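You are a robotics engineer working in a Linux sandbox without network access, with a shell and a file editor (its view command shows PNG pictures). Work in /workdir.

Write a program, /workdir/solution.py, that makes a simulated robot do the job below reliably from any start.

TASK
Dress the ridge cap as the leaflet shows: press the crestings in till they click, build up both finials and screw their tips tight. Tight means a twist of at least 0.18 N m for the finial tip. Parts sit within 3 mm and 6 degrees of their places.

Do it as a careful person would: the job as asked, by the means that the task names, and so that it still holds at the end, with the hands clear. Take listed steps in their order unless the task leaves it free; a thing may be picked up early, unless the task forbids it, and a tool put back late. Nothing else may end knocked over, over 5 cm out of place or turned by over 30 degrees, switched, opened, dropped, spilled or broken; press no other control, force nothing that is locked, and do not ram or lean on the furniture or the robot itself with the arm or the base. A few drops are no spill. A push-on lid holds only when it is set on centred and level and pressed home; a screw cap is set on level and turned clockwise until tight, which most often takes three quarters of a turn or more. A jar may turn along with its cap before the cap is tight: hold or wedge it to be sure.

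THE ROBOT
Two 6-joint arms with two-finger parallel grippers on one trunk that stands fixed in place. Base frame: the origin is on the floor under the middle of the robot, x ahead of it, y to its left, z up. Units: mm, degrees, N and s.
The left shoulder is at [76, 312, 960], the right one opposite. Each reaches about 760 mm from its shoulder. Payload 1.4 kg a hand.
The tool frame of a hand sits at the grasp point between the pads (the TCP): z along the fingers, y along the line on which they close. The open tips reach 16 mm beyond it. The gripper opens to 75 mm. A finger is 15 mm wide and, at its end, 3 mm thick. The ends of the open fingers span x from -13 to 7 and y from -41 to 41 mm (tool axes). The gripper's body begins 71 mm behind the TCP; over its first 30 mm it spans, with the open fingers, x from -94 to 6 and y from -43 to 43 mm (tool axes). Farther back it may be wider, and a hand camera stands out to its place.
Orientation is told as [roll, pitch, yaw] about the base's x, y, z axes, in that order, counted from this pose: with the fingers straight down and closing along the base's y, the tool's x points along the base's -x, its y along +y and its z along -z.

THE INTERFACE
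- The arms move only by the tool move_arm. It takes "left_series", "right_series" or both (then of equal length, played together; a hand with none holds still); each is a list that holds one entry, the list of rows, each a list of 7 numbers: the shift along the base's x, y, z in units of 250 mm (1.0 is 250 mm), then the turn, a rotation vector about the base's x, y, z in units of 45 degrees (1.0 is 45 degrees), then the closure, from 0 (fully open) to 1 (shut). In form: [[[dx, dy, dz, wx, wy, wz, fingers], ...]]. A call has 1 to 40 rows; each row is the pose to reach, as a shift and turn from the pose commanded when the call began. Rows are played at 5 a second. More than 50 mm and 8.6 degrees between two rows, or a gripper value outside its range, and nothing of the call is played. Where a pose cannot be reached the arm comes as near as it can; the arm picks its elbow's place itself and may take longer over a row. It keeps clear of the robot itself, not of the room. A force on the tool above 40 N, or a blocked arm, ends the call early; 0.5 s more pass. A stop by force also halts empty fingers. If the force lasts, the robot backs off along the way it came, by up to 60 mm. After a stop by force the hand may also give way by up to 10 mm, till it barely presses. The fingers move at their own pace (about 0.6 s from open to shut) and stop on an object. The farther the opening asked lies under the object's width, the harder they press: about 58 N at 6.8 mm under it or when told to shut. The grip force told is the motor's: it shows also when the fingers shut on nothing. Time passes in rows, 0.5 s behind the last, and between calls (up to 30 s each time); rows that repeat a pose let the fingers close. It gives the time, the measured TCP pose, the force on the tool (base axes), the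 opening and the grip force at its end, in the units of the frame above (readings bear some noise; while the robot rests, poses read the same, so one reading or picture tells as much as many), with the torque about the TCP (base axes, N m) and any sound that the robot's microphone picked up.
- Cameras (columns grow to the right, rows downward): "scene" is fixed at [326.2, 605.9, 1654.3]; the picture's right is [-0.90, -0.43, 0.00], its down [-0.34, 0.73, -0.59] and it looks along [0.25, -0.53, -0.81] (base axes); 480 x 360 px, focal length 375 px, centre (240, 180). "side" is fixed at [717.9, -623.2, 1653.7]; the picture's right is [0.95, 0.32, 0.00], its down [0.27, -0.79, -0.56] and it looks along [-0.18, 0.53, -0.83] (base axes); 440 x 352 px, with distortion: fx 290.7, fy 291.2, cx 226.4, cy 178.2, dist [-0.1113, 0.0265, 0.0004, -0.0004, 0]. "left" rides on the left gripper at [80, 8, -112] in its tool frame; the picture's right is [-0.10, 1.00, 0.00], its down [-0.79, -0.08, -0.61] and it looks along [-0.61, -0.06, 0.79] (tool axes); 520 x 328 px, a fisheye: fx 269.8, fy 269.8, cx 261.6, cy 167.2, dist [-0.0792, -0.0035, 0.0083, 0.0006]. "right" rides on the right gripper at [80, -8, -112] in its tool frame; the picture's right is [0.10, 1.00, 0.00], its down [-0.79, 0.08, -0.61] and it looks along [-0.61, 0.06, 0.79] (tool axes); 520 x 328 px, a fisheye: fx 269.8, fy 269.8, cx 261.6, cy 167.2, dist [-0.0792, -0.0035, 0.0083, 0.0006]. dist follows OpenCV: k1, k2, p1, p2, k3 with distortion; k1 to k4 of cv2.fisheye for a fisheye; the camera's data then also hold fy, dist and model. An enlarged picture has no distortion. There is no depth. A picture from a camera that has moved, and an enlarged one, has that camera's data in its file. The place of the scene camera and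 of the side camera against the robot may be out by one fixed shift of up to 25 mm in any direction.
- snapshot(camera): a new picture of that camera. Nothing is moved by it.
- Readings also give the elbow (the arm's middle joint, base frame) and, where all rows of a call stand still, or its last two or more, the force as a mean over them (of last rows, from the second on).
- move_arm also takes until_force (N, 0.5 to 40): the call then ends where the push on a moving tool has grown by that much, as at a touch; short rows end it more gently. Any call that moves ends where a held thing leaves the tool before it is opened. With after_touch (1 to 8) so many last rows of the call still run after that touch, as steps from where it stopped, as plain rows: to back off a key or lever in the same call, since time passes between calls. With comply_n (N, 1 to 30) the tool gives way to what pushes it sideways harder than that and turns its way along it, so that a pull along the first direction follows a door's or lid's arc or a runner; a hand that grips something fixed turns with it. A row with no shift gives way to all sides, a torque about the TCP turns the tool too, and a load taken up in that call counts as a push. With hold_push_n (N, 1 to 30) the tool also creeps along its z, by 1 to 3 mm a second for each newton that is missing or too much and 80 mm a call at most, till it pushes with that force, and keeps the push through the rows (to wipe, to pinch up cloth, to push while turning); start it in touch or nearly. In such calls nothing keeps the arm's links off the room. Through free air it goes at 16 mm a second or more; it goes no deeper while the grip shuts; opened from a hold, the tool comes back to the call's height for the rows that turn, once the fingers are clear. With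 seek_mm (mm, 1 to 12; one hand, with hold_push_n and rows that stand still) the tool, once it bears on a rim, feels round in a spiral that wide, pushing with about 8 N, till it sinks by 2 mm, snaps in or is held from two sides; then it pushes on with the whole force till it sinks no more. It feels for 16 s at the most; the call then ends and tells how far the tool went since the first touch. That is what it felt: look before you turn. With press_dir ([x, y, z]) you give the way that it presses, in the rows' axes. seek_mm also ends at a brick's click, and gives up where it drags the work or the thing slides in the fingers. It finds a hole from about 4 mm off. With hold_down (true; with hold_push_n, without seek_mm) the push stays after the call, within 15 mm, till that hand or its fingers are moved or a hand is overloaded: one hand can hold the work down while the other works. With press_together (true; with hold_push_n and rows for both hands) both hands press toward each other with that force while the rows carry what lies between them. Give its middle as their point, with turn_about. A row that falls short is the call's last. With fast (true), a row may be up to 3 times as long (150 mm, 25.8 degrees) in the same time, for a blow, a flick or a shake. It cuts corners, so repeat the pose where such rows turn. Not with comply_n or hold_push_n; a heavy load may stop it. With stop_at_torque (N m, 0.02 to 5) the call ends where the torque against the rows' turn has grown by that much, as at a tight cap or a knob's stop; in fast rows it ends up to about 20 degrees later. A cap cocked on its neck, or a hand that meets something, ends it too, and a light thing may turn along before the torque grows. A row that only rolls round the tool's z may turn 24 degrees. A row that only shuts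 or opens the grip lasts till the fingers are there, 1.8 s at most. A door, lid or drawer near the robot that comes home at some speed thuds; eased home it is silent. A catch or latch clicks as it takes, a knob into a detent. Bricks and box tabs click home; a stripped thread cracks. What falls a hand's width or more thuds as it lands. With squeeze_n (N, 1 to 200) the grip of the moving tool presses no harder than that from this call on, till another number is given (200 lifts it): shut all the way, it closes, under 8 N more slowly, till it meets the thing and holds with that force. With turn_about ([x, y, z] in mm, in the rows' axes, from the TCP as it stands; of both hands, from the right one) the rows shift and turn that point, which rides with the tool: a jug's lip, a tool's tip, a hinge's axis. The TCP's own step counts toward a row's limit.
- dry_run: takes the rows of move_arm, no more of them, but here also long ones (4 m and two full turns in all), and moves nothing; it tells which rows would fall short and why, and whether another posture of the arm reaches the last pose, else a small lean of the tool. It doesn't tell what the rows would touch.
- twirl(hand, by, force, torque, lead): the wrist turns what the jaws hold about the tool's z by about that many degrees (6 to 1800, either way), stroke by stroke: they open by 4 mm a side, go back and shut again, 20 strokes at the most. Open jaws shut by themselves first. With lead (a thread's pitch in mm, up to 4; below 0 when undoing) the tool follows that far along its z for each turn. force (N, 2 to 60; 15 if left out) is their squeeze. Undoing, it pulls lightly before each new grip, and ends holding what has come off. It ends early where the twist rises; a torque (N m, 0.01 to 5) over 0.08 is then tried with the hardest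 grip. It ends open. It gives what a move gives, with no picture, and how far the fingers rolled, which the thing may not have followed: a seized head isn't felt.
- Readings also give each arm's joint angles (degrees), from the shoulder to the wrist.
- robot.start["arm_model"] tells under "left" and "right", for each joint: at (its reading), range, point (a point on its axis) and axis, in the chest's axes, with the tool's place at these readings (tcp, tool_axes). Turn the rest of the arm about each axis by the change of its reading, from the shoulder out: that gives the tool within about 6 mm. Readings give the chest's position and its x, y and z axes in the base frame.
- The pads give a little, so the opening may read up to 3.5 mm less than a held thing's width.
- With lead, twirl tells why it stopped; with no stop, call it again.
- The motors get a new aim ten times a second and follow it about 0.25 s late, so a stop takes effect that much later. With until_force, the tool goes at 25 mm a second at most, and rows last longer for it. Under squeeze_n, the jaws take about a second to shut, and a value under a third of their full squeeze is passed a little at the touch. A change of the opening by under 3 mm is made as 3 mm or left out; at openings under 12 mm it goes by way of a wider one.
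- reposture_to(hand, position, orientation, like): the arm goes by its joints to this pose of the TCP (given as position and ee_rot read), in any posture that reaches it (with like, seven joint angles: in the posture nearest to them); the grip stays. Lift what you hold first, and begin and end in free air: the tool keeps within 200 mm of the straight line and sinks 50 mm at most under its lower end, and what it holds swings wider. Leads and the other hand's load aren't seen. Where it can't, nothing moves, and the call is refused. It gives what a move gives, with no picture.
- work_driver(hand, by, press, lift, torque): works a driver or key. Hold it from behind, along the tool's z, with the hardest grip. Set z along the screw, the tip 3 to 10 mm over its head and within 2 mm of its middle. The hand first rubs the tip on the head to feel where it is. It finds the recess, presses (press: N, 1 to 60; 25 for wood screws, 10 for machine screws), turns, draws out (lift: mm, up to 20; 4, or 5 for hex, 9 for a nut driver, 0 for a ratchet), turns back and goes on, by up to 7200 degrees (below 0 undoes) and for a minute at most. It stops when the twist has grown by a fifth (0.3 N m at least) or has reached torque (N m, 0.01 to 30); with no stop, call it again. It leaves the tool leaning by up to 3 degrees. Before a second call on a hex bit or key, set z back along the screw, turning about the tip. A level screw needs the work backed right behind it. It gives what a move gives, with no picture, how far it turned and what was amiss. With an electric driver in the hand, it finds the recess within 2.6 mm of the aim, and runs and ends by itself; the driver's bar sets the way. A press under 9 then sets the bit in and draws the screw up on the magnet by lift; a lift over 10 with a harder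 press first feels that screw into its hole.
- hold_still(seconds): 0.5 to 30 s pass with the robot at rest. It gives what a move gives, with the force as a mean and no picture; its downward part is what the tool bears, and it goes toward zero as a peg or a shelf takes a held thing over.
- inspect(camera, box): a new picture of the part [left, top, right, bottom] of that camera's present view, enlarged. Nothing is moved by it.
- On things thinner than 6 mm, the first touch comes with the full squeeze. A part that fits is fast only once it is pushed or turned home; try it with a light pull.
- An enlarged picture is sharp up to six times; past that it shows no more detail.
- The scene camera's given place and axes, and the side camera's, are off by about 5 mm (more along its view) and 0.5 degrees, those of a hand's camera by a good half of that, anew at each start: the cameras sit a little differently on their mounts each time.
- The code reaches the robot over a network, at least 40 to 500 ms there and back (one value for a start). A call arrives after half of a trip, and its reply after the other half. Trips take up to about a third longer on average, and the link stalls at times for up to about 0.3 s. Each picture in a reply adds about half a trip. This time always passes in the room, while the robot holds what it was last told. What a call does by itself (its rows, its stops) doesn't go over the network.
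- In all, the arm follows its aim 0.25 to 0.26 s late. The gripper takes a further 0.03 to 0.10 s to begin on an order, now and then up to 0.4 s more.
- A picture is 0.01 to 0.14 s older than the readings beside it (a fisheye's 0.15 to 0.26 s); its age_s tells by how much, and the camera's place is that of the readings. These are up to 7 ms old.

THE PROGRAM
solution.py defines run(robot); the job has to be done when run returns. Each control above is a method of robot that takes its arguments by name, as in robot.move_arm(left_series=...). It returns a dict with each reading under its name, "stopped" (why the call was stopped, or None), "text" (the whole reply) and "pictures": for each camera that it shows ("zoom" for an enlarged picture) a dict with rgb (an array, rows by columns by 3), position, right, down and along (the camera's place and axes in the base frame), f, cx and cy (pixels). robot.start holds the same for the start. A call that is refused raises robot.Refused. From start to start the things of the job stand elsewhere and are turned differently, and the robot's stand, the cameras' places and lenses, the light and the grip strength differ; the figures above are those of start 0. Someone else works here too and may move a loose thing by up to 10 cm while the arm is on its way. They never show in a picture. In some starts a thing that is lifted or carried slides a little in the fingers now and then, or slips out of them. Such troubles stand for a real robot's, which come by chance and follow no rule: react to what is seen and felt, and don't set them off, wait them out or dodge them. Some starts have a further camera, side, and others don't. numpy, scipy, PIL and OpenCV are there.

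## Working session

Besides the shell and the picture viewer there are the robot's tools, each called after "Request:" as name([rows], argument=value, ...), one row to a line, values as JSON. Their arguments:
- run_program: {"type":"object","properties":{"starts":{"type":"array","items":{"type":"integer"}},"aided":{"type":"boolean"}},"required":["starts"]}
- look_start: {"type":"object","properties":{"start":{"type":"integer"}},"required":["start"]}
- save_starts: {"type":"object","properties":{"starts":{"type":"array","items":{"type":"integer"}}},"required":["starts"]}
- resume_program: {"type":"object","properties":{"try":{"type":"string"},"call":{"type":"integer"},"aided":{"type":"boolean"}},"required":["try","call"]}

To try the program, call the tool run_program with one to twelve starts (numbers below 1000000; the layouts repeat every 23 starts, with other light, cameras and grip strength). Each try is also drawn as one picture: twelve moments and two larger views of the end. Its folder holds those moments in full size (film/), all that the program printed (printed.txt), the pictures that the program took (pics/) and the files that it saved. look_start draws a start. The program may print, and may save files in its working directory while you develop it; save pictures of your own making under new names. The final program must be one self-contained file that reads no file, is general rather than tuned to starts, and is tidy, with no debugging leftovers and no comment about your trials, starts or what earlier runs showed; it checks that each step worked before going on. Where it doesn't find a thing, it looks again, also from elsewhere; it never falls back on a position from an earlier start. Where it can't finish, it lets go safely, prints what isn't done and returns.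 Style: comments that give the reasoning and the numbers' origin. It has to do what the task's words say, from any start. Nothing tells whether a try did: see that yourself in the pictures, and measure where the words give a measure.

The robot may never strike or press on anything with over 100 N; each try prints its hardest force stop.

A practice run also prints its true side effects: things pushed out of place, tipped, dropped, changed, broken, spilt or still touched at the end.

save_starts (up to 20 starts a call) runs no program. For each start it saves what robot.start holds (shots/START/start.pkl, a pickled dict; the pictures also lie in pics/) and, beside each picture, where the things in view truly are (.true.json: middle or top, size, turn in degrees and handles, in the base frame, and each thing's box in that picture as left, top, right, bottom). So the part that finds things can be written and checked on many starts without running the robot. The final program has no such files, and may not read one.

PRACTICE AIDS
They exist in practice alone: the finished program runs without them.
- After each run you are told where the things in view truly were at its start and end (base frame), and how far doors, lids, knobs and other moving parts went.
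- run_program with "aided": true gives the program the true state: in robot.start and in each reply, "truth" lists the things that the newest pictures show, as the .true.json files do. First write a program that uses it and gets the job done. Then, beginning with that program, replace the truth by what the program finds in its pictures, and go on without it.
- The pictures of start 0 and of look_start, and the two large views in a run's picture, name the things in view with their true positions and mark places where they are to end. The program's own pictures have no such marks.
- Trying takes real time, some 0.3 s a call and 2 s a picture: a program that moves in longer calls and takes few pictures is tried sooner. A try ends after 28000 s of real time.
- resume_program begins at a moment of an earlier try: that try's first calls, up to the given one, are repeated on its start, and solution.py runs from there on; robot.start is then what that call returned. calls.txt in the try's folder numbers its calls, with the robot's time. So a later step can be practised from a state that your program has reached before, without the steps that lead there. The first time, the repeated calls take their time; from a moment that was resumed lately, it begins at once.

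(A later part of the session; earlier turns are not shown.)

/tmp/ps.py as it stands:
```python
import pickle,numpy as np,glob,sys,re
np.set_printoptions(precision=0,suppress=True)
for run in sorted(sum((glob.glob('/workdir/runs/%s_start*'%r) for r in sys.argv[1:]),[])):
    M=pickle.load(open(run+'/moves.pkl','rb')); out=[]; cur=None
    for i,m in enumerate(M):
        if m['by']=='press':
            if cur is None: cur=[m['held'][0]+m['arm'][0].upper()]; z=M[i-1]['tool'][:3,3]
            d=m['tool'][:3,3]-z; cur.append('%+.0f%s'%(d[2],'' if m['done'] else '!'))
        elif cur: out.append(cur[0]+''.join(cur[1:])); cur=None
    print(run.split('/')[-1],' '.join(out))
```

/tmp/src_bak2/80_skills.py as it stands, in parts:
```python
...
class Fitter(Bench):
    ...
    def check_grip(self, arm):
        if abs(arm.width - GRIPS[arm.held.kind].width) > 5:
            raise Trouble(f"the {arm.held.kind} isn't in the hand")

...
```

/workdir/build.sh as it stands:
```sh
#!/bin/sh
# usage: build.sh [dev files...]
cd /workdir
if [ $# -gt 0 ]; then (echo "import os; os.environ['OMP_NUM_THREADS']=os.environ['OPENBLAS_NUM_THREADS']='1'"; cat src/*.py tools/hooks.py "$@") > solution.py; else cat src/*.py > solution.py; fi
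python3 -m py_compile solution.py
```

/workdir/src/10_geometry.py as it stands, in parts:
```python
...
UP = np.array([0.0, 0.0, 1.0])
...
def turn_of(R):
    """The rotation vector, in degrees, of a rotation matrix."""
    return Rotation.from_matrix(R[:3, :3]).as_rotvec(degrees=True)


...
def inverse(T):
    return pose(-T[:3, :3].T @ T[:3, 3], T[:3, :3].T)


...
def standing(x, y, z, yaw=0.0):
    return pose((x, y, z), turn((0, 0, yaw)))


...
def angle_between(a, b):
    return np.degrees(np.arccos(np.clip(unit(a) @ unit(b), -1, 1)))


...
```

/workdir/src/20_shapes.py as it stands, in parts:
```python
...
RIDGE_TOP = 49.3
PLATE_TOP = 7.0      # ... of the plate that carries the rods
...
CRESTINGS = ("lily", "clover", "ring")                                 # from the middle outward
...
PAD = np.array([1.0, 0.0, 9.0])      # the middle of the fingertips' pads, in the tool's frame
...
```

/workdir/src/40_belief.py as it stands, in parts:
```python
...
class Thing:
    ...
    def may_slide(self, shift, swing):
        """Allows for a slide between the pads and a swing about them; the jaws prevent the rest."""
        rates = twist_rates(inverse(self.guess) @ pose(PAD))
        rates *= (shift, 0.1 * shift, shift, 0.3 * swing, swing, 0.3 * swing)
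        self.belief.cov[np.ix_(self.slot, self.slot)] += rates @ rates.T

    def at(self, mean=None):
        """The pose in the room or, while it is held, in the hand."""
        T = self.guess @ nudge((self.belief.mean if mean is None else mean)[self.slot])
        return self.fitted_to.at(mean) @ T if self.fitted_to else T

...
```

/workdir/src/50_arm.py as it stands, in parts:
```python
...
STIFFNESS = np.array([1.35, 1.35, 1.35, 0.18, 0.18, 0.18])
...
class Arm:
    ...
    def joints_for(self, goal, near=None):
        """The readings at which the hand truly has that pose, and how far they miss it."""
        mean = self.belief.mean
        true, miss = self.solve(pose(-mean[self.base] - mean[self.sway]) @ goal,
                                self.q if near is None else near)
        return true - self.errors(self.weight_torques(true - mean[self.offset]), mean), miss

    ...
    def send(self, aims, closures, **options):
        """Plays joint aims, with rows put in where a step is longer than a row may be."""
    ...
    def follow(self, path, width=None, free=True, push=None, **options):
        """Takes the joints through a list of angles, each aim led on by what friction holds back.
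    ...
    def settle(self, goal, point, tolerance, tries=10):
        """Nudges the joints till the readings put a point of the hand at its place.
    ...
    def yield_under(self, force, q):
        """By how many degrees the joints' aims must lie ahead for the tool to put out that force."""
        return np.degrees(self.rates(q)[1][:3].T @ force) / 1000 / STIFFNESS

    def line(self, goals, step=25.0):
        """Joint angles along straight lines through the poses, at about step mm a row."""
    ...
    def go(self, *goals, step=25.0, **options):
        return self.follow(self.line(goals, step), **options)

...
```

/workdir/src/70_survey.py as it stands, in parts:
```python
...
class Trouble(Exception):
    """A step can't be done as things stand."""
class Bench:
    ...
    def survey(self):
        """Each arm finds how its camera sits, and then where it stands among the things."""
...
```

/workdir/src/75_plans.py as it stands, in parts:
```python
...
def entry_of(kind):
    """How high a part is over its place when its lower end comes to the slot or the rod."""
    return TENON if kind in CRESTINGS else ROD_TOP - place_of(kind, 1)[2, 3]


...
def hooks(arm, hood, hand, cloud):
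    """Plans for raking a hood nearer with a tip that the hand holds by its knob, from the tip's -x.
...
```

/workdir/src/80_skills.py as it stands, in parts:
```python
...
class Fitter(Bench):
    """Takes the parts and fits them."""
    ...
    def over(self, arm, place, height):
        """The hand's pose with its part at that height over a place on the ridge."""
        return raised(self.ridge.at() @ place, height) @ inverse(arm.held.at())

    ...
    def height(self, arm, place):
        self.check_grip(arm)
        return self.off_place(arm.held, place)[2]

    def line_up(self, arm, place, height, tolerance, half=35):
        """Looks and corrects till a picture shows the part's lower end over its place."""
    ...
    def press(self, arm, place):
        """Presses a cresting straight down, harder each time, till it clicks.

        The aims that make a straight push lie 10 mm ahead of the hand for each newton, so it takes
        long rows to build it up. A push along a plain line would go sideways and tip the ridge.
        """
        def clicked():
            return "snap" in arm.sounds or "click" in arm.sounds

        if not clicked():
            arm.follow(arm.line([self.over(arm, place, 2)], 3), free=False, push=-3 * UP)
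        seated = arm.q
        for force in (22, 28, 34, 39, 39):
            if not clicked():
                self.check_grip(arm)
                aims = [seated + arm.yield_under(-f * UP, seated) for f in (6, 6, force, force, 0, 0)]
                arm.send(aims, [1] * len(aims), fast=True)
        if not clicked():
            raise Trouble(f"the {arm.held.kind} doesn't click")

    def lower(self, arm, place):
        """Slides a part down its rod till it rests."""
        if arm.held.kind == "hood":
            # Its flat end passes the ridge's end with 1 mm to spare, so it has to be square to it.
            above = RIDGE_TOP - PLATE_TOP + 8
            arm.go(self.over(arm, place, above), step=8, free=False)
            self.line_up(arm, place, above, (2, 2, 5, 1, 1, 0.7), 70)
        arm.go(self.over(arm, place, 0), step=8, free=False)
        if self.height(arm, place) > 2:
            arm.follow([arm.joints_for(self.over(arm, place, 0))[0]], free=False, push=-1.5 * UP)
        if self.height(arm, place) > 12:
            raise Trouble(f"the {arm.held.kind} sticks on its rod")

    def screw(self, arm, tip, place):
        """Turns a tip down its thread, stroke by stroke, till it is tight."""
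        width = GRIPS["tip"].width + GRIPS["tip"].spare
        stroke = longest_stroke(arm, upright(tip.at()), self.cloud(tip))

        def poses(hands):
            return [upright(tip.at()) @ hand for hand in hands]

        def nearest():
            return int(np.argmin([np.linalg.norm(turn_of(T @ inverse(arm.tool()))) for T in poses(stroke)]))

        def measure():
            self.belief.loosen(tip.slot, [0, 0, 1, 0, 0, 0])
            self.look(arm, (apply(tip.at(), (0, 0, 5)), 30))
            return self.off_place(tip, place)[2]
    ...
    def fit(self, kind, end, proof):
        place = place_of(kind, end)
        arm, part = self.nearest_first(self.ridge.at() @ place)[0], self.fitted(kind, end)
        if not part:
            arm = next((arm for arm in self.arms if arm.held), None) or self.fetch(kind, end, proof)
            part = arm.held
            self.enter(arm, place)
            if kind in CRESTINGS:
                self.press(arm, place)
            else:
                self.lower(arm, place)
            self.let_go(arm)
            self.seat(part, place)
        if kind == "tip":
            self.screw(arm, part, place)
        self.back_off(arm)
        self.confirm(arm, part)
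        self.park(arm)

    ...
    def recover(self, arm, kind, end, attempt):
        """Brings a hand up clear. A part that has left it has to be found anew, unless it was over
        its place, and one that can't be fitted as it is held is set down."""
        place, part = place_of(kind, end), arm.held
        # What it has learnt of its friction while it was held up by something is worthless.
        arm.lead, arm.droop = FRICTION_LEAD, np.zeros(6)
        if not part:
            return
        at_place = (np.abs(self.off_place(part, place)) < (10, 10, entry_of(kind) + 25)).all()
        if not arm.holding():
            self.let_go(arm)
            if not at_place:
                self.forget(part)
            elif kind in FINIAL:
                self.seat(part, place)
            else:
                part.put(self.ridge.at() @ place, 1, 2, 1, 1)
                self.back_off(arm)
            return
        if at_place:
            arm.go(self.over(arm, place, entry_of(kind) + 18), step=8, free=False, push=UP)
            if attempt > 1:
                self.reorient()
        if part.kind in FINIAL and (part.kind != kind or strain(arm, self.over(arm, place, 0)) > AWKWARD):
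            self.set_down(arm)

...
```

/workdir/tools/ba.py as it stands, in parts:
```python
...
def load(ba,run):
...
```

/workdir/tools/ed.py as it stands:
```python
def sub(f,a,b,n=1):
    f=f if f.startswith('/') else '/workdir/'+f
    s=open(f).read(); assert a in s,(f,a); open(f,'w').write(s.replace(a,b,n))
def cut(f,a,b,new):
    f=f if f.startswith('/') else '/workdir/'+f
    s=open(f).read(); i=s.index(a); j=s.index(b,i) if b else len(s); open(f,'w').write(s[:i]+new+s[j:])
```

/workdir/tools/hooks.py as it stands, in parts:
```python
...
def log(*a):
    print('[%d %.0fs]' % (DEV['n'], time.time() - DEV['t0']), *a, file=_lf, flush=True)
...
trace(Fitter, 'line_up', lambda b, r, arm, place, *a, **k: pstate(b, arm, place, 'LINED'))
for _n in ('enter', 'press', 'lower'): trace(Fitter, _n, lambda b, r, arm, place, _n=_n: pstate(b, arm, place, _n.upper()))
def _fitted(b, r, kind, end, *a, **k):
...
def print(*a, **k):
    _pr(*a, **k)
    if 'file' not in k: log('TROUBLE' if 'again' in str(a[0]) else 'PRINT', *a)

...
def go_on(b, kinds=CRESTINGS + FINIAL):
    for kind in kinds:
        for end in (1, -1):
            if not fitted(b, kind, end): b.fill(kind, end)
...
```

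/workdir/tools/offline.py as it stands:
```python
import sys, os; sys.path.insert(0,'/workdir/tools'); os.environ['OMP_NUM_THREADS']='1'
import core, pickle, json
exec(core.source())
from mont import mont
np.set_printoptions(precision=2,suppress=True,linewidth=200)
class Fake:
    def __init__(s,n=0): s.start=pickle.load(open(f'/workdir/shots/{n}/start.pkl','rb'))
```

```bash
cd /workdir; cat > /tmp/ps3.py <<'EOF'
exec(open('/workdir/tools/recs.py').read())
np.set_printoptions(precision=1,suppress=True,linewidth=200)
for run in sorted(sum((glob.glob('/workdir/runs/%s_start*'%r) for r in sys.argv[1:]),[])):
    if run.endswith('043_start25'): continue
    M=pickle.load(open(run+'/moves.pkl','rb')); k=0
    for i,m in enumerate(M):
        if m['by']=='press':
            if M[i-1]['by']!='press': k=0; s=M[i-1]
            last=M[i+1]['by']!='press'
            if not m['done']: print(run[-11:],m['held'][0]+m['arm'][0],k,'C' if last else '-','lean %.0f'%angle_between(s['tool'][:3,2],-UP),'d',m['tool'][:3,3]-s['tool'][:3,3],'rot',turn_of(m['tool']@inverse(s['tool'])),'dq',m['q']-s['q'],'tq',((m['aims'][2]-s['q'])*STIFFNESS)[:5], 't %.1f'%(m['t']-M[i-1]['t']))
            k+=1
EOF
python3 /tmp/ps3.py 043 046 | cut -c1-200
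```

```text
043_start24 cr 2 C lean 47 d [-2.7 -2.2 -4.5] rot [ 0.4 -0.5  0. ] dq [ 0.  -1.1  3.4 -2.9 -0.3  0. ] tq [ 0.  20.7 13.2  4.9 -0.8] t 1.9
043_start26 rr 2 C lean 51 d [-3.7 -2.6 -3.9] rot [ 0.3 -1.7 -0. ] dq [-0.1 -1.2  4.5 -5.  -0.  -0.2] tq [ 0.  20.4 13.1  5.3 -0.5] t 1.8
043_start27 cl 1 C lean 60 d [-2.7 -0.6 -4.3] rot [-0.6 -0.5 -0.4] dq [ 0.  -0.8  2.9 -2.9 -0.4  0.1] tq [ 0.  18.  11.4  4.6 -0.9] t 1.9
043_start29 rl 2 C lean 51 d [-5.7 -1.4 -4.1] rot [-0.6 -0.6 -0.1] dq [ 0.2 -1.4  4.1 -3.3 -0.   0.4] tq [ 0.  21.3 13.4  5.2 -0.9] t 2.0
043_start30 cl 1 C lean 56 d [-2.   2.6 -5.1] rot [-0.7 -0.6 -0.1] dq [-0.  -1.   3.7 -3.6 -0.4 -0. ] tq [ 0.  17.9 11.6  4.8 -0.9] t 2.0
043_start30 rr 2 - lean 51 d [-3.5 -0.9 -1.7] rot [ 0.5 -1.6  0.1] dq [-0.1 -1.1  3.7 -4.2 -0.2 -0. ] tq [ 0.  20.2 13.4  5.8 -0.4] t 2.0
043_start30 rr 3 C lean 51 d [-7.4 -1.5 -5.5] rot [ 0.1 -1.4  0.1] dq [ 0.1 -1.3  5.  -5.1  0.2 -0.2] tq [ 0.  23.2 15.3  6.7 -0.4] t 3.1
043_start32 lr 1 C lean 61 d [-1.6 -0.6 -2. ] rot [ 0.6 -0.9  0.1] dq [-0.  -0.9  2.9 -3.  -0.2 -0.1] tq [ 0.  18.  11.4  4.7 -0.9] t 1.8
043_start34 lr 1 C lean 54 d [-0.3  0.2 -2.4] rot [ 0.5 -1.   0.2] dq [-0.  -0.6  2.5 -3.  -0.2 -0. ] tq [ 0.  17.5 11.2  4.4 -0.7] t 1.9
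/043_start7 lr 1 C lean 49 d [-1.6 -0.1 -1.9] rot [ 0.3 -0.5  0.2] dq [-0.  -0.8  2.4 -2.2 -0.2 -0.1] tq [ 0.  17.5 11.3  4.4 -0.6] t 1.8
046_start46 lr 1 C lean 57 d [-1.  -0.8 -1.3] rot [ 0.7 -0.6  0. ] dq [-0.  -0.9  2.5 -2.4 -0.1  0.2] tq [ 0.  17.9 11.4  4.6 -1. ] t 2.0
046_start46 cl 2 - lean 56 d [-11.2   2.8  -2.6] rot [-1.3 -0.4 -0.2] dq [ 0.2 -3.4  7.6 -4.9 -0.7  0.7] tq [ 0.  21.7 14.   5.8 -1. ] t 2.0
046_start46 cl 3 - lean 56 d [-14.9   4.8 -10.6] rot [-1.4  1.  -0.3] dq [-0.1 -3.2  8.2 -4.2 -1.4  1.2] tq [ 0.  24.9 16.1  6.6 -1.1] t 3.1
046_start46 cl 4 C lean 56 d [-12.7   5.1  -6.8] rot [-1.8  0.6 -0.2] dq [-0.2 -3.4  7.9 -4.3 -1.5  1.3] tq [ 0.  24.9 16.1  6.6 -1.1] t 3.3
046_start46 cl 2 - lean 48 d [-20.8   5.6 -18.6] rot [ 1.4  4.2 -0.4] dq [ 0.2 -4.8 11.4 -2.2 -0.7  0.4] tq [ 0.  22.2 13.6  5.1 -0.9] t 2.0
046_start46 cl 3 C lean 48 d [-17.4   6.3 -23.7] rot [ 1.2  3.3 -0.2] dq [ 0.1 -4.9 13.2 -4.8 -0.4  0.3] tq [ 0.  25.5 15.6  5.8 -1.1] t 3.3
046_start48 rl 1 C lean 60 d [-2.4  2.3 -4.5] rot [-0.3 -1.2 -0. ] dq [ 0.  -0.7  3.6 -4.   0.1 -0.2] tq [ 0.  17.6 11.   4.4 -0.9] t 1.9
046_start52 rl 1 C lean 51 d [-2.5 -1.5 -1.5] rot [-0.4 -1.1 -0.1] dq [ 0.2 -1.   3.1 -3.3  0.1  0. ] tq [ 0.  17.5 11.   4.3 -0.7] t 1.9
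046_start52 rr 2 C lean 51 d [-3.8  0.3 -4.1] rot [ 0.5 -2.6  0.3] dq [ 0.2 -1.   5.  -6.6 -0.  -0.2] tq [ 0.  20.1 13.4  5.9 -0.6] t 1.9
046_start53 lr 1 C lean 56 d [-7.1  0.9 -2.1] rot [ 0.7 -0.7  0.8] dq [ 0.1 -2.1  5.2 -4.  -0.6 -0.1] tq [ 0.  17.9 11.6  4.8 -0.8] t 1.9
046_start54 cl 1 C lean 62 d [-1.7  1.5 -1.6] rot [-1.  -1.7 -0.1] dq [-0.  -1.3  4.4 -5.1 -0.3 -0.1] tq [ 0.  18.  11.5  4.8 -0.9] t 1.9
046_start56 cr 2 - lean 45 d [-6.8  0.7 -1.3] rot [ 0.4 -0.8  0.3] dq [ 0.2 -2.3  5.  -3.6 -0.3  0. ] tq [ 0.  20.7 13.4  5.1 -0.6] t 2.0
046_start56 cr 3 - lean 45 d [-10.9  -0.3  -8.8] rot [0.2 0.8 0.4] dq [ 0.2 -1.7  4.8 -2.4 -0.5  0.1] tq [ 0.  23.7 15.4  5.8 -0.7] t 3.2
046_start56 cr 4 C lean 45 d [-10.9  -0.9 -10. ] rot [0.4 0.6 0.4] dq [ 0.1 -1.8  5.3 -3.  -0.7  0.2] tq [ 0.  23.7 15.4  5.8 -0.7] t 3.1
046_start57 lr 1 C lean 61 d [-0.8 -1.  -1.3] rot [ 1.1 -1.4 -0.4] dq [-0.  -0.9  3.3 -4.   0.1  0.4] tq [ 0.  17.9 11.5  4.8 -0.9] t 2.0
```

```bash
cd /workdir; ./F 046_start53 430 600 175 | grep -v "sight\|settle" | head -12; grep -h "LOWER hood" runs/04[2356]*/log.txt | sed 's/.*off \[\([^]]*\)\] \[\([^]]*\)\].*yaw \([-0-9.]*\) tilt \([0-9]*\).*/\1|\3|\4/' | awk -F'|' '{split($1,a," "); printf "%.0f/%.0f/%s ", a[3],$2,$3}'; echo; grep -h "LINED hood" runs/04[2356]*/log.txt | awk '{print}' | sed 's/.*off \[\([^]]*\)\] \[\([^]]*\)\].*yaw \([-0-9.]*\) tilt.*/\1|\2|\3/' | awk -F'|' '{split($1,a," "); split($2,b," "); if (a[3]<100) printf "%.1f ", ($3>0?$3-90:$3+90)-b[3]}'; ls runs/046_start53/o049*
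```

```text
[430 657s] TAKEN hood w 32.2 in-hand off [ 0.42 -0.55 -1.51] [-0.54 -0.61 0.1 ] TRUE [674, -482, 797] yaw -98 tilt 2 z [768, 826] err [-16.32 -5.99 -0.15]
[451 685s] LINED hood off [ -1.05 0.1 175.4 ] [-0.63 -0.1 0.09] F [0.7, 0.5, -1] w 32.2 J3 77 TRUE [666, -241, 951] yaw -89 tilt 1 z [923, 979] err [-14.25 -4.31 -1.64]
[452 687s] ENTER hood off [ 1.36 2.11 163.1 ] [ 0.39 0.1 -0.15] F [2.1, 0.2, 0.3] w 32.2 J3 80 TRUE [668, -243, 939] yaw -89 tilt 2 z [910, 968] err [-14.79 -4.81 -1.99]
[495 762s] LINED hood off [-0.19 1.24 53.47] [0.58 0.14 0.01] F [0.8, 0.3, -1.9] w 32.2 J3 92 TRUE [669, -242, 830] yaw -88 tilt 1 z [801, 858] err [-15.07 -4.57 -2.4 ]
[497 767s] TROUBLE Trying again: the hood sticks on its rod.
[517 800s] LINED hood off [ 0.58 1.06 176.3 ] [-0.67 0.36 -0.46] F [0.2, 0.9, -0.3] w 32 J3 79 TRUE [667, -242, 952] yaw -88 tilt 2 z [924, 981] err [-13.04 -5.25 -1.57]
[519 805s] ENTER hood off [ 1.21 1.51 152.36] [-0.32 -0.19 -0.33] F [1.1, -0.4, 0.6] w 32 J3 83 TRUE [669, -244, 931] yaw -88 tilt 1 z [902, 959] err [-14.73 -3.64 -4.37]
[576 912s] LINED hood off [ 0.04 2.07 52.02] [0.23 0.19 0.01] F [4.2, -0.7, -2] w 32 J3 93 TRUE [669, -243, 828] yaw -88 tilt 1 z [800, 857] err [-14.61 -3.41 -1.51]
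[577 915s] LOWER hood off [2.62 2.52 1.38] [ 0.74 -1.13 -1.42] F [1.9, -1, 0.9] w 31.9 J3 95 TRUE [669, -244, 780] yaw -88 tilt 0 z [753, 807] err [-14.79 -4.44 -3.82]
[585 927s] FITTED hood -1 [-0.26 0.07 -0. -0.09 -0.1 -0.4 ] proof 0.54 TRUE [669, -244, 775] yaw -89 tilt 0 z [748, 802] err [-16.83 -2.21 -0.48]
[585 940s] PLAN washer left 2.07 lean 47.5 [464.04 248.63 740.3 ] bearing -10
-0/90/0 0/-90/0 -1/90/1 -0/-89/1 -2/90/1 -0/-90/0 0/90/1 -1/-90/1 -1/89/0 -0/-90/0 -2/90/1 1/-90/1 -1/89/1 -0/-90/1 -2/90/0 1/-90/1 -2/90/0 -1/-90/0 0/90/1 -1/-89/1 -2/89/0 -2/-90/1 0/89/1 -1/-90/1 -1/89/1 0/-90/1 -1/90/0 -1/-90/0 -1/89/1 0/-89/0 -2/89/0 -1/-90/1 -0/90/0 -3/90/0 -1/-90/1 -1/89/1 0/-89/1 0/90/1 0/-90/0 0/90/1 1/-90/1 1/90/2 1/-90/1 -1/90/1 0/-90/1 -1/90/1 -2/-90/1 -1/88/0 1/-88/0 -0/89/0 0/-90/0 -2/89/0 1/-90/1 -1/90/1 -1/-90/1 -1/90/1 -2/-88/0 
0.1 0.1 0.2 0.9 -0.0 0.2 0.4 -0.2 -40.9 -36.6 -35.8 -34.5 -30.0 -27.0 -0.4 -0.1 0.4 0.2 -0.0 0.0 -0.2 -0.1 -0.1 0.0 -0.1 1.0 -1.0 0.3 -0.8 0.3 -1.9 -0.2 0.1 0.1 -0.5 0.8 -0.9 0.1 0.3 -0.1 0.2 0.1 0.9 -0.7 0.2 -0.1 0.1 0.2 0.9 -0.3 0.1 0.2 0.2 -2.0 2.0 2.0 -0.9 0.3 -0.8 0.8 0.2 0.0 -0.7 2.0 runs/046_start53/o0490.jpg
runs/046_start53/o0493.jpg
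runs/046_start53/o0494.jpg
```

```bash
cd /workdir; cat > /tmp/e2.py <<'EOF'
from ed import *
f='src/80_skills.py'
cut(f, '''        The aims that make a straight push lie''', '''    def lower(self''', '''        The aims that make a straight push lie 10 mm ahead of the hand for each newton, so it takes
        long rows to build it up. A push along a plain line would go sideways and tip the ridge.
        Some of the push is kept at the end, or the arm would spring up and draw the tenon out.
        """
        def clicked():
            return "snap" in arm.sounds or "click" in arm.sounds

        for force in (22, 27, 32, 36, 39):
            if not clicked():
                arm.follow(arm.line([self.over(arm, place, 2)], 3), free=False, push=-3 * UP)
                self.check_grip(arm)
            if not clicked():
                aims = [arm.q + arm.yield_under(-f * UP, arm.q) for f in (6, 6, force, force, force, 8, 5, 3)]
                arm.send(aims, [1] * len(aims), fast=True)
        if not clicked():
            raise Trouble(f"the {arm.held.kind} doesn't click")

''')
sub(f, '''        if self.height(arm, place) > 12:
''', '''        # A hood that has caught on the ridge's end drops as it is turned to and fro.
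        for twist in (2, -2, 4, -4):
            if arm.held.kind == "hood" and self.height(arm, place) > 3:
                arm.go(self.over(arm, place @ standing(0, 0, 0, twist), 0), step=5, free=False, push=-UP)
        if self.height(arm, place) > 12:
''')
sub(f, '''            arm.go(self.over(arm, place, entry_of(kind) + 18), step=8, free=False, push=UP)
''', '''            arm.go(self.over(arm, place, entry_of(kind) + 18), step=8, free=False, push=UP)
            part.may_slide(2, 6)
''')
EOF
PYTHONPATH=tools python3 /tmp/e2.py; cat > tools/x4.py <<'EOF'

def _run(robot):
    b = Fitter(robot); b.survey(); go_on(b, CRESTINGS)
    f = Fitter.line_up; yaw = [3.0, -3.0]
    def g(b, arm, place, height, *a):
        f(b, arm, place, height, *a)
        if arm.held.kind == 'hood' and height < 100 and yaw:
            y = yaw.pop(); arm.held.guess = arm.held.guess @ standing(0, 0, 0, y); log('FAKE YAW', y)
            arm.settle(b.over(arm, place, height), PAD, (2, 2, 5, 1, 1, .7))
    Fitter.line_up = g
    go_on(b, ['hood'])
EOF
./build.sh tools/x4.py && echo ok
```

```text
ok
```

Request:
run_program(starts=[46,56,53,30,27], aided=true)

```text
start 46: the program ran to its end; ended at 810 s after 568 calls; force stops 0; side effects: none; picture: runs/047_start46/film.png
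truly, at the start (base frame, mm): end hood middle [773.0, 346.0, 767.0], turned 68.0 degrees; weather washer middle [454.0, 254.0, 744.0], turned 76.0 degrees; finial pedestal middle [571.0, 234.0, 758.0], turned 84.0 degrees; finial globe middle [560.0, 321.0, 762.0], turned 56.0 degrees; finial collar middle [453.0, 319.0, 746.0], turned 77.0 degrees; end hood middle [676.0, -369.0, 767.0], turned -94.0 degrees; weather washer middle [650.0, -468.0, 744.0], turned -98.0 degrees; finial pedestal middle [459.0, -441.0, 758.0], turned -117.0 degrees; finial globe middle [574.0, -339.0, 762.0], turned -76.0 degrees; finial collar middle [495.0, -323.0, 746.0], turned -77.0 degrees; lily cresting middle [527.0, 68.0, 793.0], turned -97.0 degrees; clover cresting middle [518.0, -4.0, 783.0], turned -97.0 degrees; ring cresting middle [536.0, 139.0, 774.0], turned -97.0 degrees; finial tip middle [538.0, 441.0, 779.0], turned -117.0 degrees; lily cresting middle [514.0, -238.0, 793.0], turned -99.0 degrees; clover cresting middle [537.0, -96.0, 783.0], turned -99.0 degrees
truly, at the end (base frame, mm): end hood middle [670.0, 144.0, 775.0], turned 89.0 degrees; weather washer middle [454.0, 254.0, 744.0], turned 76.0 degrees; finial pedestal middle [571.0, 234.0, 758.0], turned 84.0 degrees; finial globe middle [560.0, 321.0, 762.0], turned 56.0 degrees; finial collar middle [453.0, 319.0, 746.0], turned 77.0 degrees; end hood middle [670.0, -244.0, 775.0], turned -92.0 degrees; weather washer middle [650.0, -468.0, 744.0], turned -98.0 degrees; finial pedestal middle [459.0, -441.0, 758.0], turned -117.0 degrees; finial globe middle [574.0, -339.0, 762.0], turned -76.0 degrees; finial collar middle [495.0, -323.0, 746.0], turned -77.0 degrees; lily cresting middle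 [670.0, -25.0, 825.0], turned -90.0 degrees; clover cresting middle [670.0, 25.0, 816.0], turned -90.0 degrees; ring cresting middle [670.0, 75.0, 806.0], turned -90.0 degrees; finial tip middle [458.0, 70.0, 779.0], turned -168.0 degrees; lily cresting middle [670.0, -75.0, 825.0], turned -90.0 degrees; clover cresting middle [670.0, -125.0, 816.0], turned -90.0 degrees
Trying again: the hood isn't where it was.

start 56: the program ran to its end; ended at 704 s after 526 calls; force stops 0; side effects: none; picture: runs/047_start56/film.png
truly, at the start (base frame, mm): end hood middle [691.0, 341.0, 767.0], turned 102.0 degrees; weather washer middle [561.0, 283.0, 744.0], turned 85.0 degrees; finial pedestal middle [549.0, 198.0, 758.0], turned 94.0 degrees; finial globe middle [701.0, 249.0, 762.0], turned 94.0 degrees; finial collar middle [574.0, 345.0, 746.0], turned 93.0 degrees; end hood middle [676.0, -413.0, 767.0], turned -119.0 degrees; weather washer middle [589.0, -521.0, 744.0], turned -114.0 degrees; finial pedestal middle [455.0, -407.0, 758.0], turned -67.0 degrees; finial globe middle [531.0, -325.0, 762.0], turned -101.0 degrees; finial collar middle [450.0, -263.0, 746.0], turned -72.0 degrees; lily cresting middle [458.0, 60.0, 793.0], turned -93.0 degrees; clover cresting middle [454.0, -12.0, 783.0], turned -93.0 degrees; ring cresting middle [463.0, 132.0, 774.0], turned -93.0 degrees; finial tip middle [445.0, 396.0, 779.0], turned -127.0 degrees; lily cresting middle [543.0, -247.0, 793.0], turned -86.0 degrees; clover cresting middle [533.0, -103.0, 783.0], turned -86.0 degrees
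truly, at the end (base frame, mm): end hood middle [669.0, 144.0, 775.0], turned 92.0 degrees; weather washer middle [561.0, 283.0, 744.0], turned 85.0 degrees; finial pedestal middle [549.0, 198.0, 758.0], turned 94.0 degrees; finial globe middle [701.0, 249.0, 762.0], turned 94.0 degrees; finial collar middle [574.0, 345.0, 746.0], turned 93.0 degrees; end hood middle [669.0, -242.0, 775.0], turned -90.0 degrees; weather washer middle [589.0, -521.0, 744.0], turned -114.0 degrees; finial pedestal middle [455.0, -407.0, 758.0], turned -67.0 degrees; finial globe middle [531.0, -325.0, 762.0], turned -101.0 degrees; finial collar middle [450.0, -263.0, 746.0], turned -72.0 degrees; lily cresting middle [670.0, -25.0, 825.0], turned -90.0 degrees; clover cresting middle [670.0, 25.0, 816.0], turned -90.0 degrees; ring cresting middle [670.0, 75.0, 806.0], turned -89.0 degrees; finial tip middle [445.0, 396.0, 779.0], turned -127.0 degrees; lily cresting middle [670.0, -75.0, 825.0], turned -90.0 degrees; clover cresting middle [670.0, -125.0, 816.0], turned -90.0 degrees
Trying again: the hood sticks on its rod.

start 53: the program ran to its end; ended at 625 s after 504 calls; force stops 0; side effects: none; picture: runs/047_start53/film.png
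truly, at the start (base frame, mm): end hood middle [758.0, 357.0, 767.0], turned 107.0 degrees; weather washer middle [477.0, 251.0, 744.0], turned 68.0 degrees; finial pedestal middle [564.0, 263.0, 758.0], turned 67.0 degrees; finial globe middle [640.0, 278.0, 762.0], turned 74.0 degrees; finial collar middle [501.0, 348.0, 746.0], turned 66.0 degrees; end hood middle [681.0, -483.0, 767.0], turned -98.0 degrees; weather washer middle [537.0, -438.0, 744.0], turned -95.0 degrees; finial pedestal middle [468.0, -448.0, 758.0], turned -91.0 degrees; finial globe middle [630.0, -383.0, 762.0], turned -87.0 degrees; finial collar middle [578.0, -253.0, 746.0], turned -90.0 degrees; lily cresting middle [471.0, 70.0, 793.0], turned -80.0 degrees; clover cresting middle [483.0, -1.0, 783.0], turned -80.0 degrees; ring cresting middle [459.0, 141.0, 774.0], turned -80.0 degrees; finial tip middle [603.0, 425.0, 779.0], turned -103.0 degrees; lily cresting middle [512.0, -233.0, 793.0], turned -93.0 degrees; clover cresting middle [520.0, -89.0, 783.0], turned -93.0 degrees
truly, at the end (base frame, mm): end hood middle [669.0, 143.0, 775.0], turned 91.0 degrees; weather washer middle [477.0, 251.0, 744.0], turned 68.0 degrees; finial pedestal middle [564.0, 263.0, 758.0], turned 67.0 degrees; finial globe middle [640.0, 278.0, 762.0], turned 74.0 degrees; finial collar middle [501.0, 348.0, 746.0], turned 66.0 degrees; end hood middle [670.0, -244.0, 775.0], turned -89.0 degrees; weather washer middle [537.0, -438.0, 744.0], turned -95.0 degrees; finial pedestal middle [468.0, -448.0, 758.0], turned -91.0 degrees; finial globe middle [630.0, -383.0, 762.0], turned -87.0 degrees; finial collar middle [578.0, -253.0, 746.0], turned -90.0 degrees; lily cresting middle [670.0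, -25.0, 825.0], turned -91.0 degrees; clover cresting middle [670.0, 25.0, 816.0], turned -89.0 degrees; ring cresting middle [669.0, 75.0, 806.0], turned -90.0 degrees; finial tip middle [603.0, 425.0, 779.0], turned -103.0 degrees; lily cresting middle [670.0, -75.0, 825.0], turned -90.0 degrees; clover cresting middle [670.0, -125.0, 816.0], turned -90.0 degrees

start 30: the program ran to its end; ended at 663 s after 502 calls; force stops 0; side effects: none; picture: runs/047_start30/film.png
truly, at the start (base frame, mm): end hood middle [758.0, 357.0, 767.0], turned 107.0 degrees; weather washer middle [477.0, 251.0, 744.0], turned 68.0 degrees; finial pedestal middle [564.0, 263.0, 758.0], turned 67.0 degrees; finial globe middle [640.0, 278.0, 762.0], turned 74.0 degrees; finial collar middle [501.0, 348.0, 746.0], turned 66.0 degrees; end hood middle [681.0, -483.0, 767.0], turned -98.0 degrees; weather washer middle [537.0, -438.0, 744.0], turned -95.0 degrees; finial pedestal middle [468.0, -448.0, 758.0], turned -91.0 degrees; finial globe middle [630.0, -383.0, 762.0], turned -87.0 degrees; finial collar middle [578.0, -253.0, 746.0], turned -90.0 degrees; lily cresting middle [471.0, 70.0, 793.0], turned -80.0 degrees; clover cresting middle [483.0, -1.0, 783.0], turned -80.0 degrees; ring cresting middle [459.0, 141.0, 774.0], turned -80.0 degrees; finial tip middle [603.0, 425.0, 779.0], turned -103.0 degrees; lily cresting middle [512.0, -233.0, 793.0], turned -93.0 degrees; clover cresting middle [520.0, -89.0, 783.0], turned -93.0 degrees
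truly, at the end (base frame, mm): end hood middle [670.0, 144.0, 775.0], turned 92.0 degrees; weather washer middle [477.0, 251.0, 744.0], turned 68.0 degrees; finial pedestal middle [564.0, 263.0, 758.0], turned 67.0 degrees; finial globe middle [640.0, 278.0, 762.0], turned 74.0 degrees; finial collar middle [501.0, 348.0, 746.0], turned 66.0 degrees; end hood middle [669.0, -244.0, 775.0], turned -92.0 degrees; weather washer middle [537.0, -438.0, 744.0], turned -95.0 degrees; finial pedestal middle [468.0, -448.0, 758.0], turned -91.0 degrees; finial globe middle [630.0, -383.0, 762.0], turned -87.0 degrees; finial collar middle [578.0, -253.0, 746.0], turned -90.0 degrees; lily cresting middle [670.0, -25.0, 825.0], turned -90.0 degrees; clover cresting middle [670.0, 25.0, 816.0], turned -90.0 degrees; ring cresting middle [670.0, 75.0, 806.0], turned -89.0 degrees; finial tip middle [603.0, 425.0, 779.0], turned -103.0 degrees; lily cresting middle [670.0, -75.0, 825.0], turned -90.0 degrees; clover cresting middle [670.0, -125.0, 816.0], turned -90.0 degrees

start 27: the program ran to its end; ended at 1006 s after 794 calls; force stops 0; side effects: none; picture: runs/047_start27/film.png
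truly, at the start (base frame, mm): end hood middle [792.0, 262.0, 767.0], turned 76.0 degrees; weather washer middle [474.0, 231.0, 744.0], turned 71.0 degrees; finial pedestal middle [576.0, 282.0, 758.0], turned 81.0 degrees; finial globe middle [639.0, 364.0, 762.0], turned 103.0 degrees; finial collar middle [459.0, 306.0, 746.0], turned 58.0 degrees; end hood middle [811.0, -459.0, 767.0], turned -58.0 degrees; weather washer middle [555.0, -495.0, 744.0], turned -68.0 degrees; finial pedestal middle [460.0, -403.0, 758.0], turned -82.0 degrees; finial globe middle [635.0, -377.0, 762.0], turned -66.0 degrees; finial collar middle [509.0, -331.0, 746.0], turned -54.0 degrees; lily cresting middle [479.0, 89.0, 793.0], turned -70.0 degrees; clover cresting middle [504.0, 22.0, 783.0], turned -70.0 degrees; ring cresting middle [455.0, 157.0, 774.0], turned -70.0 degrees; finial tip middle [560.0, 399.0, 779.0], turned -99.0 degrees; lily cresting middle [504.0, -229.0, 793.0], turned -80.0 degrees; clover cresting middle [478.0, -87.0, 783.0], turned -80.0 degrees
truly, at the end (base frame, mm): end hood middle [667.0, 143.0, 779.0], turned 90.0 degrees; weather washer middle [474.0, 231.0, 744.0], turned 71.0 degrees; finial pedestal middle [576.0, 282.0, 758.0], turned 81.0 degrees; finial globe middle [639.0, 364.0, 762.0], turned 103.0 degrees; finial collar middle [459.0, 306.0, 746.0], turned 58.0 degrees; end hood middle [673.0, -244.0, 779.0], turned -88.0 degrees; weather washer middle [555.0, -495.0, 744.0], turned -68.0 degrees; finial pedestal middle [460.0, -403.0, 758.0], turned -82.0 degrees; finial globe middle [635.0, -377.0, 762.0], turned -66.0 degrees; finial collar middle [509.0, -331.0, 746.0], turned -54.0 degrees; lily cresting middle [673.0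, -25.0, 829.0], turned -90.0 degrees; clover cresting middle [671.0, 25.0, 819.0], turned -88.0 degrees; ring cresting middle [670.0, 75.0, 810.0], turned -89.0 degrees; finial tip middle [537.0, 392.0, 779.0], turned -123.0 degrees; lily cresting middle [673.0, -75.0, 829.0], turned -89.0 degrees; clover cresting middle [673.0, -125.0, 819.0], turned -89.0 degrees
Trying again: the hood sticks on its rod.
```

```bash
cd /workdir; python3 /tmp/ps.py 047; W=150 ./E 047 "LOWER|FAKE|TROUBLE" | cut -c1-150 | sed 's/ F \[[^]]*\]//' | grep -v FAKE; ./F 047_start27 690 800 150 | grep -v "settle\|sight" | head -24
```

```text
047_start27 lR-1 lR-4! cL-0 cL-3! rL-4 rR-1
047_start30 lR+0 lR-0 cL+1 cL-2! cL-8! cR-4 rL-1 rL-3! rR-2 rR-2 rR-4!
047_start46 lR+1 lR-2! lR-5! lR+1 lR-2! cL-2 cL-2! cR+0 cR-5! rL-3 rR-1
047_start53 lR-0 lR-4! lR-0 cL-3 cR+1 cR-2! rL+0 rL-2! rR+0 rR-5!
047_start56 lR-1 lR+0 lR-2! cL-3 cR+0 cR-5 rL+0 rL-6! rR-1
== runs/047_start27
[514 663s] TROUBLE Trying again: the hood sticks on its rod.
[618 828s] LOWER hood off [ 0.18 -7.42 11.11] [-1.84 0.27 -3.3 ] w 30.7 J3 96 [668, 142, 793] yaw 89 tilt 5 z [760, 826] err [11. -
[786 1049s] LOWER hood off [ 1.45 -0.35 0.6 ] [-0.27 -0.26 -0.58] w 32.2 J3 84 [673, -244, 780] yaw -88 tilt 3 z [749, 810] err [ 2.02
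== runs/047_start30
[441 588s] LOWER hood off [-0.64 0.27 -1.43] [ 0.02 0.14 -0.07] w 31.6 J3 91 [670, 144, 775] yaw 92 tilt 1 z [748, 803] err [-14.38 
[494 664s] LOWER hood off [1.15 1.6 1. ] [ 0.24 -0.48 0.6 ] w 32.5 J3 93 [668, -244, 779] yaw -92 tilt 1 z [751, 807] err [-15.8 -6
== runs/047_start46
[377 509s] TROUBLE Trying again: the hood isn't where it was.
[501 693s] LOWER hood off [ 0.21 1.04 -1.42] [0.26 0.02 0.13] w 30.4 J3 72 [671, 144, 775] yaw 91 tilt 0 z [748, 802] err [-13.87 9.2
[560 775s] LOWER hood off [1.61 0.8 0.68] [ 0.15 -0.38 0.36] w 32.5 J3 91 [670, -244, 776] yaw -92 tilt 0 z [749, 803] err [-5.76 9.88
== runs/047_start53
[438 557s] LOWER hood off [-0.46 -0.17 -1.9 ] [-0.04 0.19 -0.02] w 31.3 J3 92 [669, 144, 775] yaw 91 tilt 0 z [748, 802] err [-14.
[496 642s] LOWER hood off [ 3.1 2.12 -0.5 ] [ 1.17 -1.66 -1.69] w 31.3 J3 92 [670, -244, 777] yaw -89 tilt 1 z [749, 804] err [-14.2
== runs/047_start56
[413 555s] LOWER hood off [ 0.56 -0.18 -1.82] [ 0.15 -0.62 -0.48] w 33 J3 85 [669, 143, 776] yaw 92 tilt 1 z [748, 805] err [-11.89 -
[491 669s] TROUBLE Trying again: the hood sticks on its rod.
[518 713s] LOWER hood off [ 0.38 0.03 -1.04] [0.18 0.1 0.04] w 30.6 J3 90 [669, -242, 776] yaw -90 tilt 1 z [748, 804] err [-19.95 -
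[690 932s] PLAN hood right 1.83 lean 65 [ 765.05 -451.01 740.12] bearing -7
[721 962s] INHAND hood [ 0.76 1.08 -1.16] [-0.1 -0.06 0.95] q 0.74 w 32.4 TRUE [769, -455, 794] yaw -56 tilt 2 z [765, 824] err [-0.8 -6.02 0.27]
[721 962s] TAKEN hood w 32.4 in-hand off [-0.24 -0.45 -0.82] [-1.65 0.96 0.95] TRUE [769, -455, 794] yaw -56 tilt 2 z [765, 824] err [-0.8 -6.02 0.27]
[727 970s] INHAND hood [ 3.91 3.96 -0.13] [ 3.43 -3.92 -0.65] q 0.86 w 32.4 TRUE [680, -535, 783] yaw -96 tilt 4 z [751, 815] err [-1.66 -5. 0.23]
[734 977s] SETDOWN [('hood', array([ 680., -522.]), 'TRUE [679, -531, 767] yaw -96 tilt 0 z [740, 794] err [-1.15 -5.53 0.15]')]
[736 984s] PLAN hood right 0.87 lean 57.5 [ 679.51 -521.77 740.13] bearing -17
[760 1004s] TAKEN hood w 32.4 in-hand off [ 0.24 0.38 -1.47] [-0.21 -0.14 0.24] TRUE [676, -530, 804] yaw -95 tilt 1 z [775, 832] err [-1.36 -4.15 -0.
[774 1024s] LINED hood off [ -0.21 -1.43 175.86] [-0.13 -0.3 -0.24] F [1.3, 0.6, -0.3] w 32.4 J3 65 TRUE [674, -243, 955] yaw -89 tilt 0 z [928, 982] 
[777 1029s] ENTER hood off [ -0.74 1.98 163.75] [ 0.55 0.08 -0.11] F [0.5, -0.6, 2.3] w 32.4 J3 67 TRUE [678, -242, 945] yaw -89 tilt 1 z [917, 974] e
[785 1045s] LINED hood off [ 0.85 0.31 49.57] [-0.72 -0.09 0.08] F [-0.1, -0.3, -0.8] w 32.4 J3 82 TRUE [674, -243, 827] yaw -88 tilt 3 z [797, 857] e
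[786 1049s] LOWER hood off [ 1.45 -0.35 0.6 ] [-0.27 -0.26 -0.58] F [-1, -0.6, 3] w 32.2 J3 84 TRUE [673, -244, 780] yaw -88 tilt 3 z [749, 810] err [
[794 1058s] FITTED hood -1 [-0.18 0.05 0.32 -0.02 -0.08 -0.11] proof 0.51 TRUE [673, -244, 779] yaw -88 tilt 4 z [748, 810] err [ 2.19 -2.71 -2.87]
```

```bash
cd /workdir; ./F 047_start27 490 630 165 | grep -v "sight" | sed 's/ F \[[^]]*\]//' | awk '!/settle/ || ++n%4==1' | head -24; python3 - <<'EOF'
import pickle,numpy as np
np.set_printoptions(precision=1,suppress=True)
M=pickle.load(open('/workdir/runs/047_start27/moves.pkl','rb'))
for m in M:
    if 506<=m['n']<=517 or 610<=m['n']<=621: print('  ',m['n'],m['by'],m['tool'][:3,3],m['w'],m['F'],m['M'],m['done'])
EOF
```

```text
[499 630s] settle [ 3.64 1.31 3.48 -0.3 -1.02 0.22] -> [-0.82 0.48 -1.77 -0.23 0.01 -0.5 ] tries 2 J3 67
[502 634s] LINED hood off [ -0.2 -1.23 178.86] [-0.03 -0.26 0.54] w 32.4 J3 67 TRUE [669, 142, 955] yaw 90 tilt 0 z [927, 982] err [ 5.06 -2.98 -2.
[503 637s] ENTER hood off [ 0.13 -0.72 160.41] [-0.06 -0.07 0.26] w 32.4 J3 71 TRUE [669, 142, 937] yaw 90 tilt 0 z [910, 965] err [ 4.65 -2.56 -
[507 645s] LINED hood off [ 0.21 -0.46 50.33] [ 0.48 -0.36 0.12] w 32.4 J3 81 TRUE [670, 143, 826] yaw 90 tilt 0 z [799, 853] err [ 3.86 -3.8 -1.
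[507 645s] FAKE YAW -3
[514 663s] MOVED lily cresting [676. -26. 829.] yaw -91 tilt 4
[514 663s] MOVED clover cresting [675. 24. 819.] yaw -89 tilt 4
[514 663s] MOVED lily cresting [675. -76. 829.] yaw -90 tilt 4
[514 663s] MOVED clover cresting [ 674. -126. 819.] yaw -90 tilt 4
[514 663s] TROUBLE Trying again: the hood sticks on its rod.
[515 667s] MOVED lily cresting [668. -25. 829.] yaw -91 tilt 4
[515 667s] MOVED clover cresting [ 666. -125. 819.] yaw -91 tilt 4
[520 672s] INHAND hood [0.58 7.48 0.89] [ 7.84 -0.62 1.16] q 0.71 w 30.7 TRUE [657, 143, 957] yaw 104 tilt 9 z [920, 994] err [ 7.56 -1.31 -3.92]
[531 690s] INHAND hood [ 0.09 0.03 -0.18] [ 0.29 0.45 10.25] q 0.77 w 30.7 TRUE [666, 141, 955] yaw 102 tilt 1 z [927, 983] err [ 5.2 -1.75 -4.61]
[538 699s] LINED hood off [ 0.01 -0.24 179.71] [-0.05 -0.78 0.52] w 30.7 J3 81 TRUE [668, 142, 957] yaw 93 tilt 1 z [929, 986] err [ 5.48 -3.09 -3.1
[547 712s] settle [ 2.78 -0.53 -1.31 -0.16 -0.49 -0.28] -> [ 0.01 -0.12 -0.56 -0.21 0.05 -0.24] tries 2 J3 82
[550 716s] LINED hood off [ -0.36 0.45 178.32] [-0.02 -0.19 0.43] w 30.7 J3 82 TRUE [668, 141, 956] yaw 92 tilt 1 z [928, 984] err [ 5.14 -2.3 -
[553 722s] MOVED ring cresting [666. 75. 810.] yaw -90 tilt 4
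[553 722s] ENTER hood off [ 0.95 -2.89 159.91] [-0.46 -0.17 0.16] w 30.7 J3 84 TRUE [672, 143, 940] yaw 92 tilt 2 z [911, 969] err [ 4.39 -3.02 -
[557 733s] INHAND hood [0.47 2.18 0.73] [ 3.06 -0.4 0.06] q 0.49 w 30.7 TRUE [666, 144, 825] yaw 93 tilt 4 z [794, 856] err [ 5.55 -1.85 -3.66]
[565 746s] MOVED clover cresting [666. 25. 819.] yaw -89 tilt 4
[582 770s] settle [ 2.68 -3.1 2.56 -0.56 -1.96 -0.16] -> [ 1.5 -2.57 2.71 -0.18 -0.46 -0.28] tries 4 J3 97
[601 797s] MOVED ring cresting [662. 75. 811.] yaw -88 tilt 3
[610 810s] settle [ 1.37 -2.71 1.47 -0.4 -1.19 -0.09] -> [ 0.74 -2.05 2.39 -0.27 -0.99 -0.24] tries 4 J3 99
   508 follow [666.7 123.8 855.6] 32.4 [-0.8, 1.0, -0.8] [0.0, -0.06, -0.03] True
   509 follow [670.1 125.3 842.3] 32.4 [-19.8, 5.2, 14.9] [-0.29, 0.25, -0.1] True
   510 follow [670.4 127.8 841.5] 32.4 [-22.1, 5.1, 17.4] [-0.28, 0.21, 0.05] True
   511 follow [670.1 125.1 842. ] 32.4 [-24.2, 5.9, 16.9] [-0.33, 0.2, -0.11] True
   512 follow [671.4 128.  841.6] 32.4 [-26.4, 5.8, 20.3] [-0.37, 0.13, 0.24] True
   513 follow [670.8 125.4 842.1] 32.4 [-22.5, 6.5, 14.5] [-0.26, 0.2, -0.13] True
   514 follow [677.4 127.8 844.3] 31.7 [-15.5, 5.6, 13.2] [-0.1, 0.14, 0.02] True
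   515 follow [674.5 127.1 986.5] 30.7 [0.5, 0.4, -1.6] [-0.03, -0.06, -0.01] True
   516 follow [664.3 124.8 987.3] 30.7 [-1.5, 0.4, -1.2] [0.0, -0.03, -0.04] True
   517 follow [664.4 127.2 988. ] 30.7 [-0.3, -0.2, -2.5] [0.06, 0.04, -0.03] True
   610 follow [661.5 127.9 850.9] 30.7 [-1.3, 2.7, -0.7] [0.06, 0.22, 0.04] True
   611 follow [661.9 130.  851.2] 30.7 [0.8, -0.4, -1.7] [-0.14, 0.29, 0.04] True
   612 follow [661.1 127.5 851.3] 30.7 [-0.1, 1.5, -0.5] [-0.19, 0.4, -0.01] True
   613 follow [672.2 125.8 832.3] 30.7 [-5.6, 4.1, 5.0] [-0.05, 0.45, -0.36] True
   614 follow [665.9 126.4 813.5] 30.7 [-0.4, 2.1, 9.7] [0.69, 1.65, -0.04] True
   615 follow [666.4 127.4 813.7] 30.7 [2.2, 3.6, 6.3] [0.58, 0.83, -0.8] True
   616 follow [667.2 130.6 814.3] 30.7 [2.9, -0.9, 6.6] [0.35, 0.98, 0.45] True
   617 follow [666.  125.5 814. ] 30.7 [-0.2, 5.0, 7.1] [0.5, 0.75, -1.16] True
   618 follow [667.7 129.4 813.6] 30.7 [-5.3, 0.5, 4.2] [-0.07, 0.18, 0.32] True
   619 rest [667.3 126.  815.5] 30.7 [-1.9, 0.8, 0.4] [-0.01, 0.23, 0.07] True
   620 grip [667.4 125.9 815.7] 49.7 [-0.7, 0.8, -0.4] [-0.02, 0.03, 0.02] True
   621 follow [613.  145.5 846.4] 49.7 [1.9, -0.1, -2.4] [0.0, 0.07, 0.07] True
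```

```bash
cd /workdir; cat > /tmp/e3.py <<'EOF'
from ed import *
f='src/80_skills.py'
sub(f, "(22, 27, 32, 36, 39)", "(22, 27, 32, 37, 42)")
cut(f, '''    def lower(self''', '''    def screw(self''', '''    def lower(self, arm, place):
        """Slides a round part down its rod till it rests."""
        arm.go(self.over(arm, place, 0), step=8, free=False)
        if self.height(arm, place) > 2:
            arm.follow([arm.joints_for(self.over(arm, place, 0))[0]], free=False, push=-1.5 * UP)
        if self.height(arm, place) > 12:
            raise Trouble(f"the {arm.held.kind} sticks on its rod")

    def lower_hood(self, arm, place):
        """Slides a hood down its rod and past the ridge's end.

        Its flat end has 1 mm to spare there, so it is set square and drawn outward against the rod,
        and turned to and fro where it catches. It goes in short stages: held up in a long one, the
        arm would tip the ridge.
        """
        top = RIDGE_TOP - PLATE_TOP
        arm.go(self.over(arm, place, top + 9), step=8, free=False)
        self.line_up(arm, place, top + 9, (2.5, 2.5, 5, 1, 1, 0.7), 70)
        push = 1.5 * (self.ridge.at() @ place)[:3, 0] - UP
        stages, twists = [top - 8, top - 19, top - 30, 0], [0, 2, -2, 4, -4]
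        while stages and twists:
            arm.go(self.over(arm, place @ standing(0, 0, 0, twists[0]), stages[0]), step=5, free=False, push=push)
            (stages if self.height(arm, place) < stages[0] + 4 else twists).pop(0)
        if stages:
            raise Trouble("the hood sticks on its rod")

''')
sub(f, '''            if kind in CRESTINGS:
                self.press(arm, place)
            else:
''', '''            if kind in CRESTINGS:
                self.press(arm, place)
            elif kind == "hood":
                self.lower_hood(arm, place)
            else:
''')
sub('tools/hooks.py', "for _n in ('enter', 'press', 'lower'):", "for _n in ('enter', 'press', 'lower', 'lower_hood'):")
EOF
PYTHONPATH=tools python3 /tmp/e3.py; cat > tools/x4.py <<'EOF'

def _run(robot):
    b = Fitter(robot); b.survey()
    f = Fitter.line_up; yaw = [3.0, -3.0]
    def g(b, arm, place, height, *a):
        f(b, arm, place, height, *a)
        if arm.held.kind == 'hood' and height < 100 and yaw:
            y = yaw.pop(); arm.held.guess = arm.held.guess @ standing(0, 0, 0, y); log('FAKE YAW', y)
            arm.settle(b.over(arm, place, height), PAD, (2, 2, 5, 1, 1, .7))
    Fitter.line_up = g
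    go_on(b, ['hood'])
EOF
./build.sh tools/x4.py && echo ok
```

```text
ok
```

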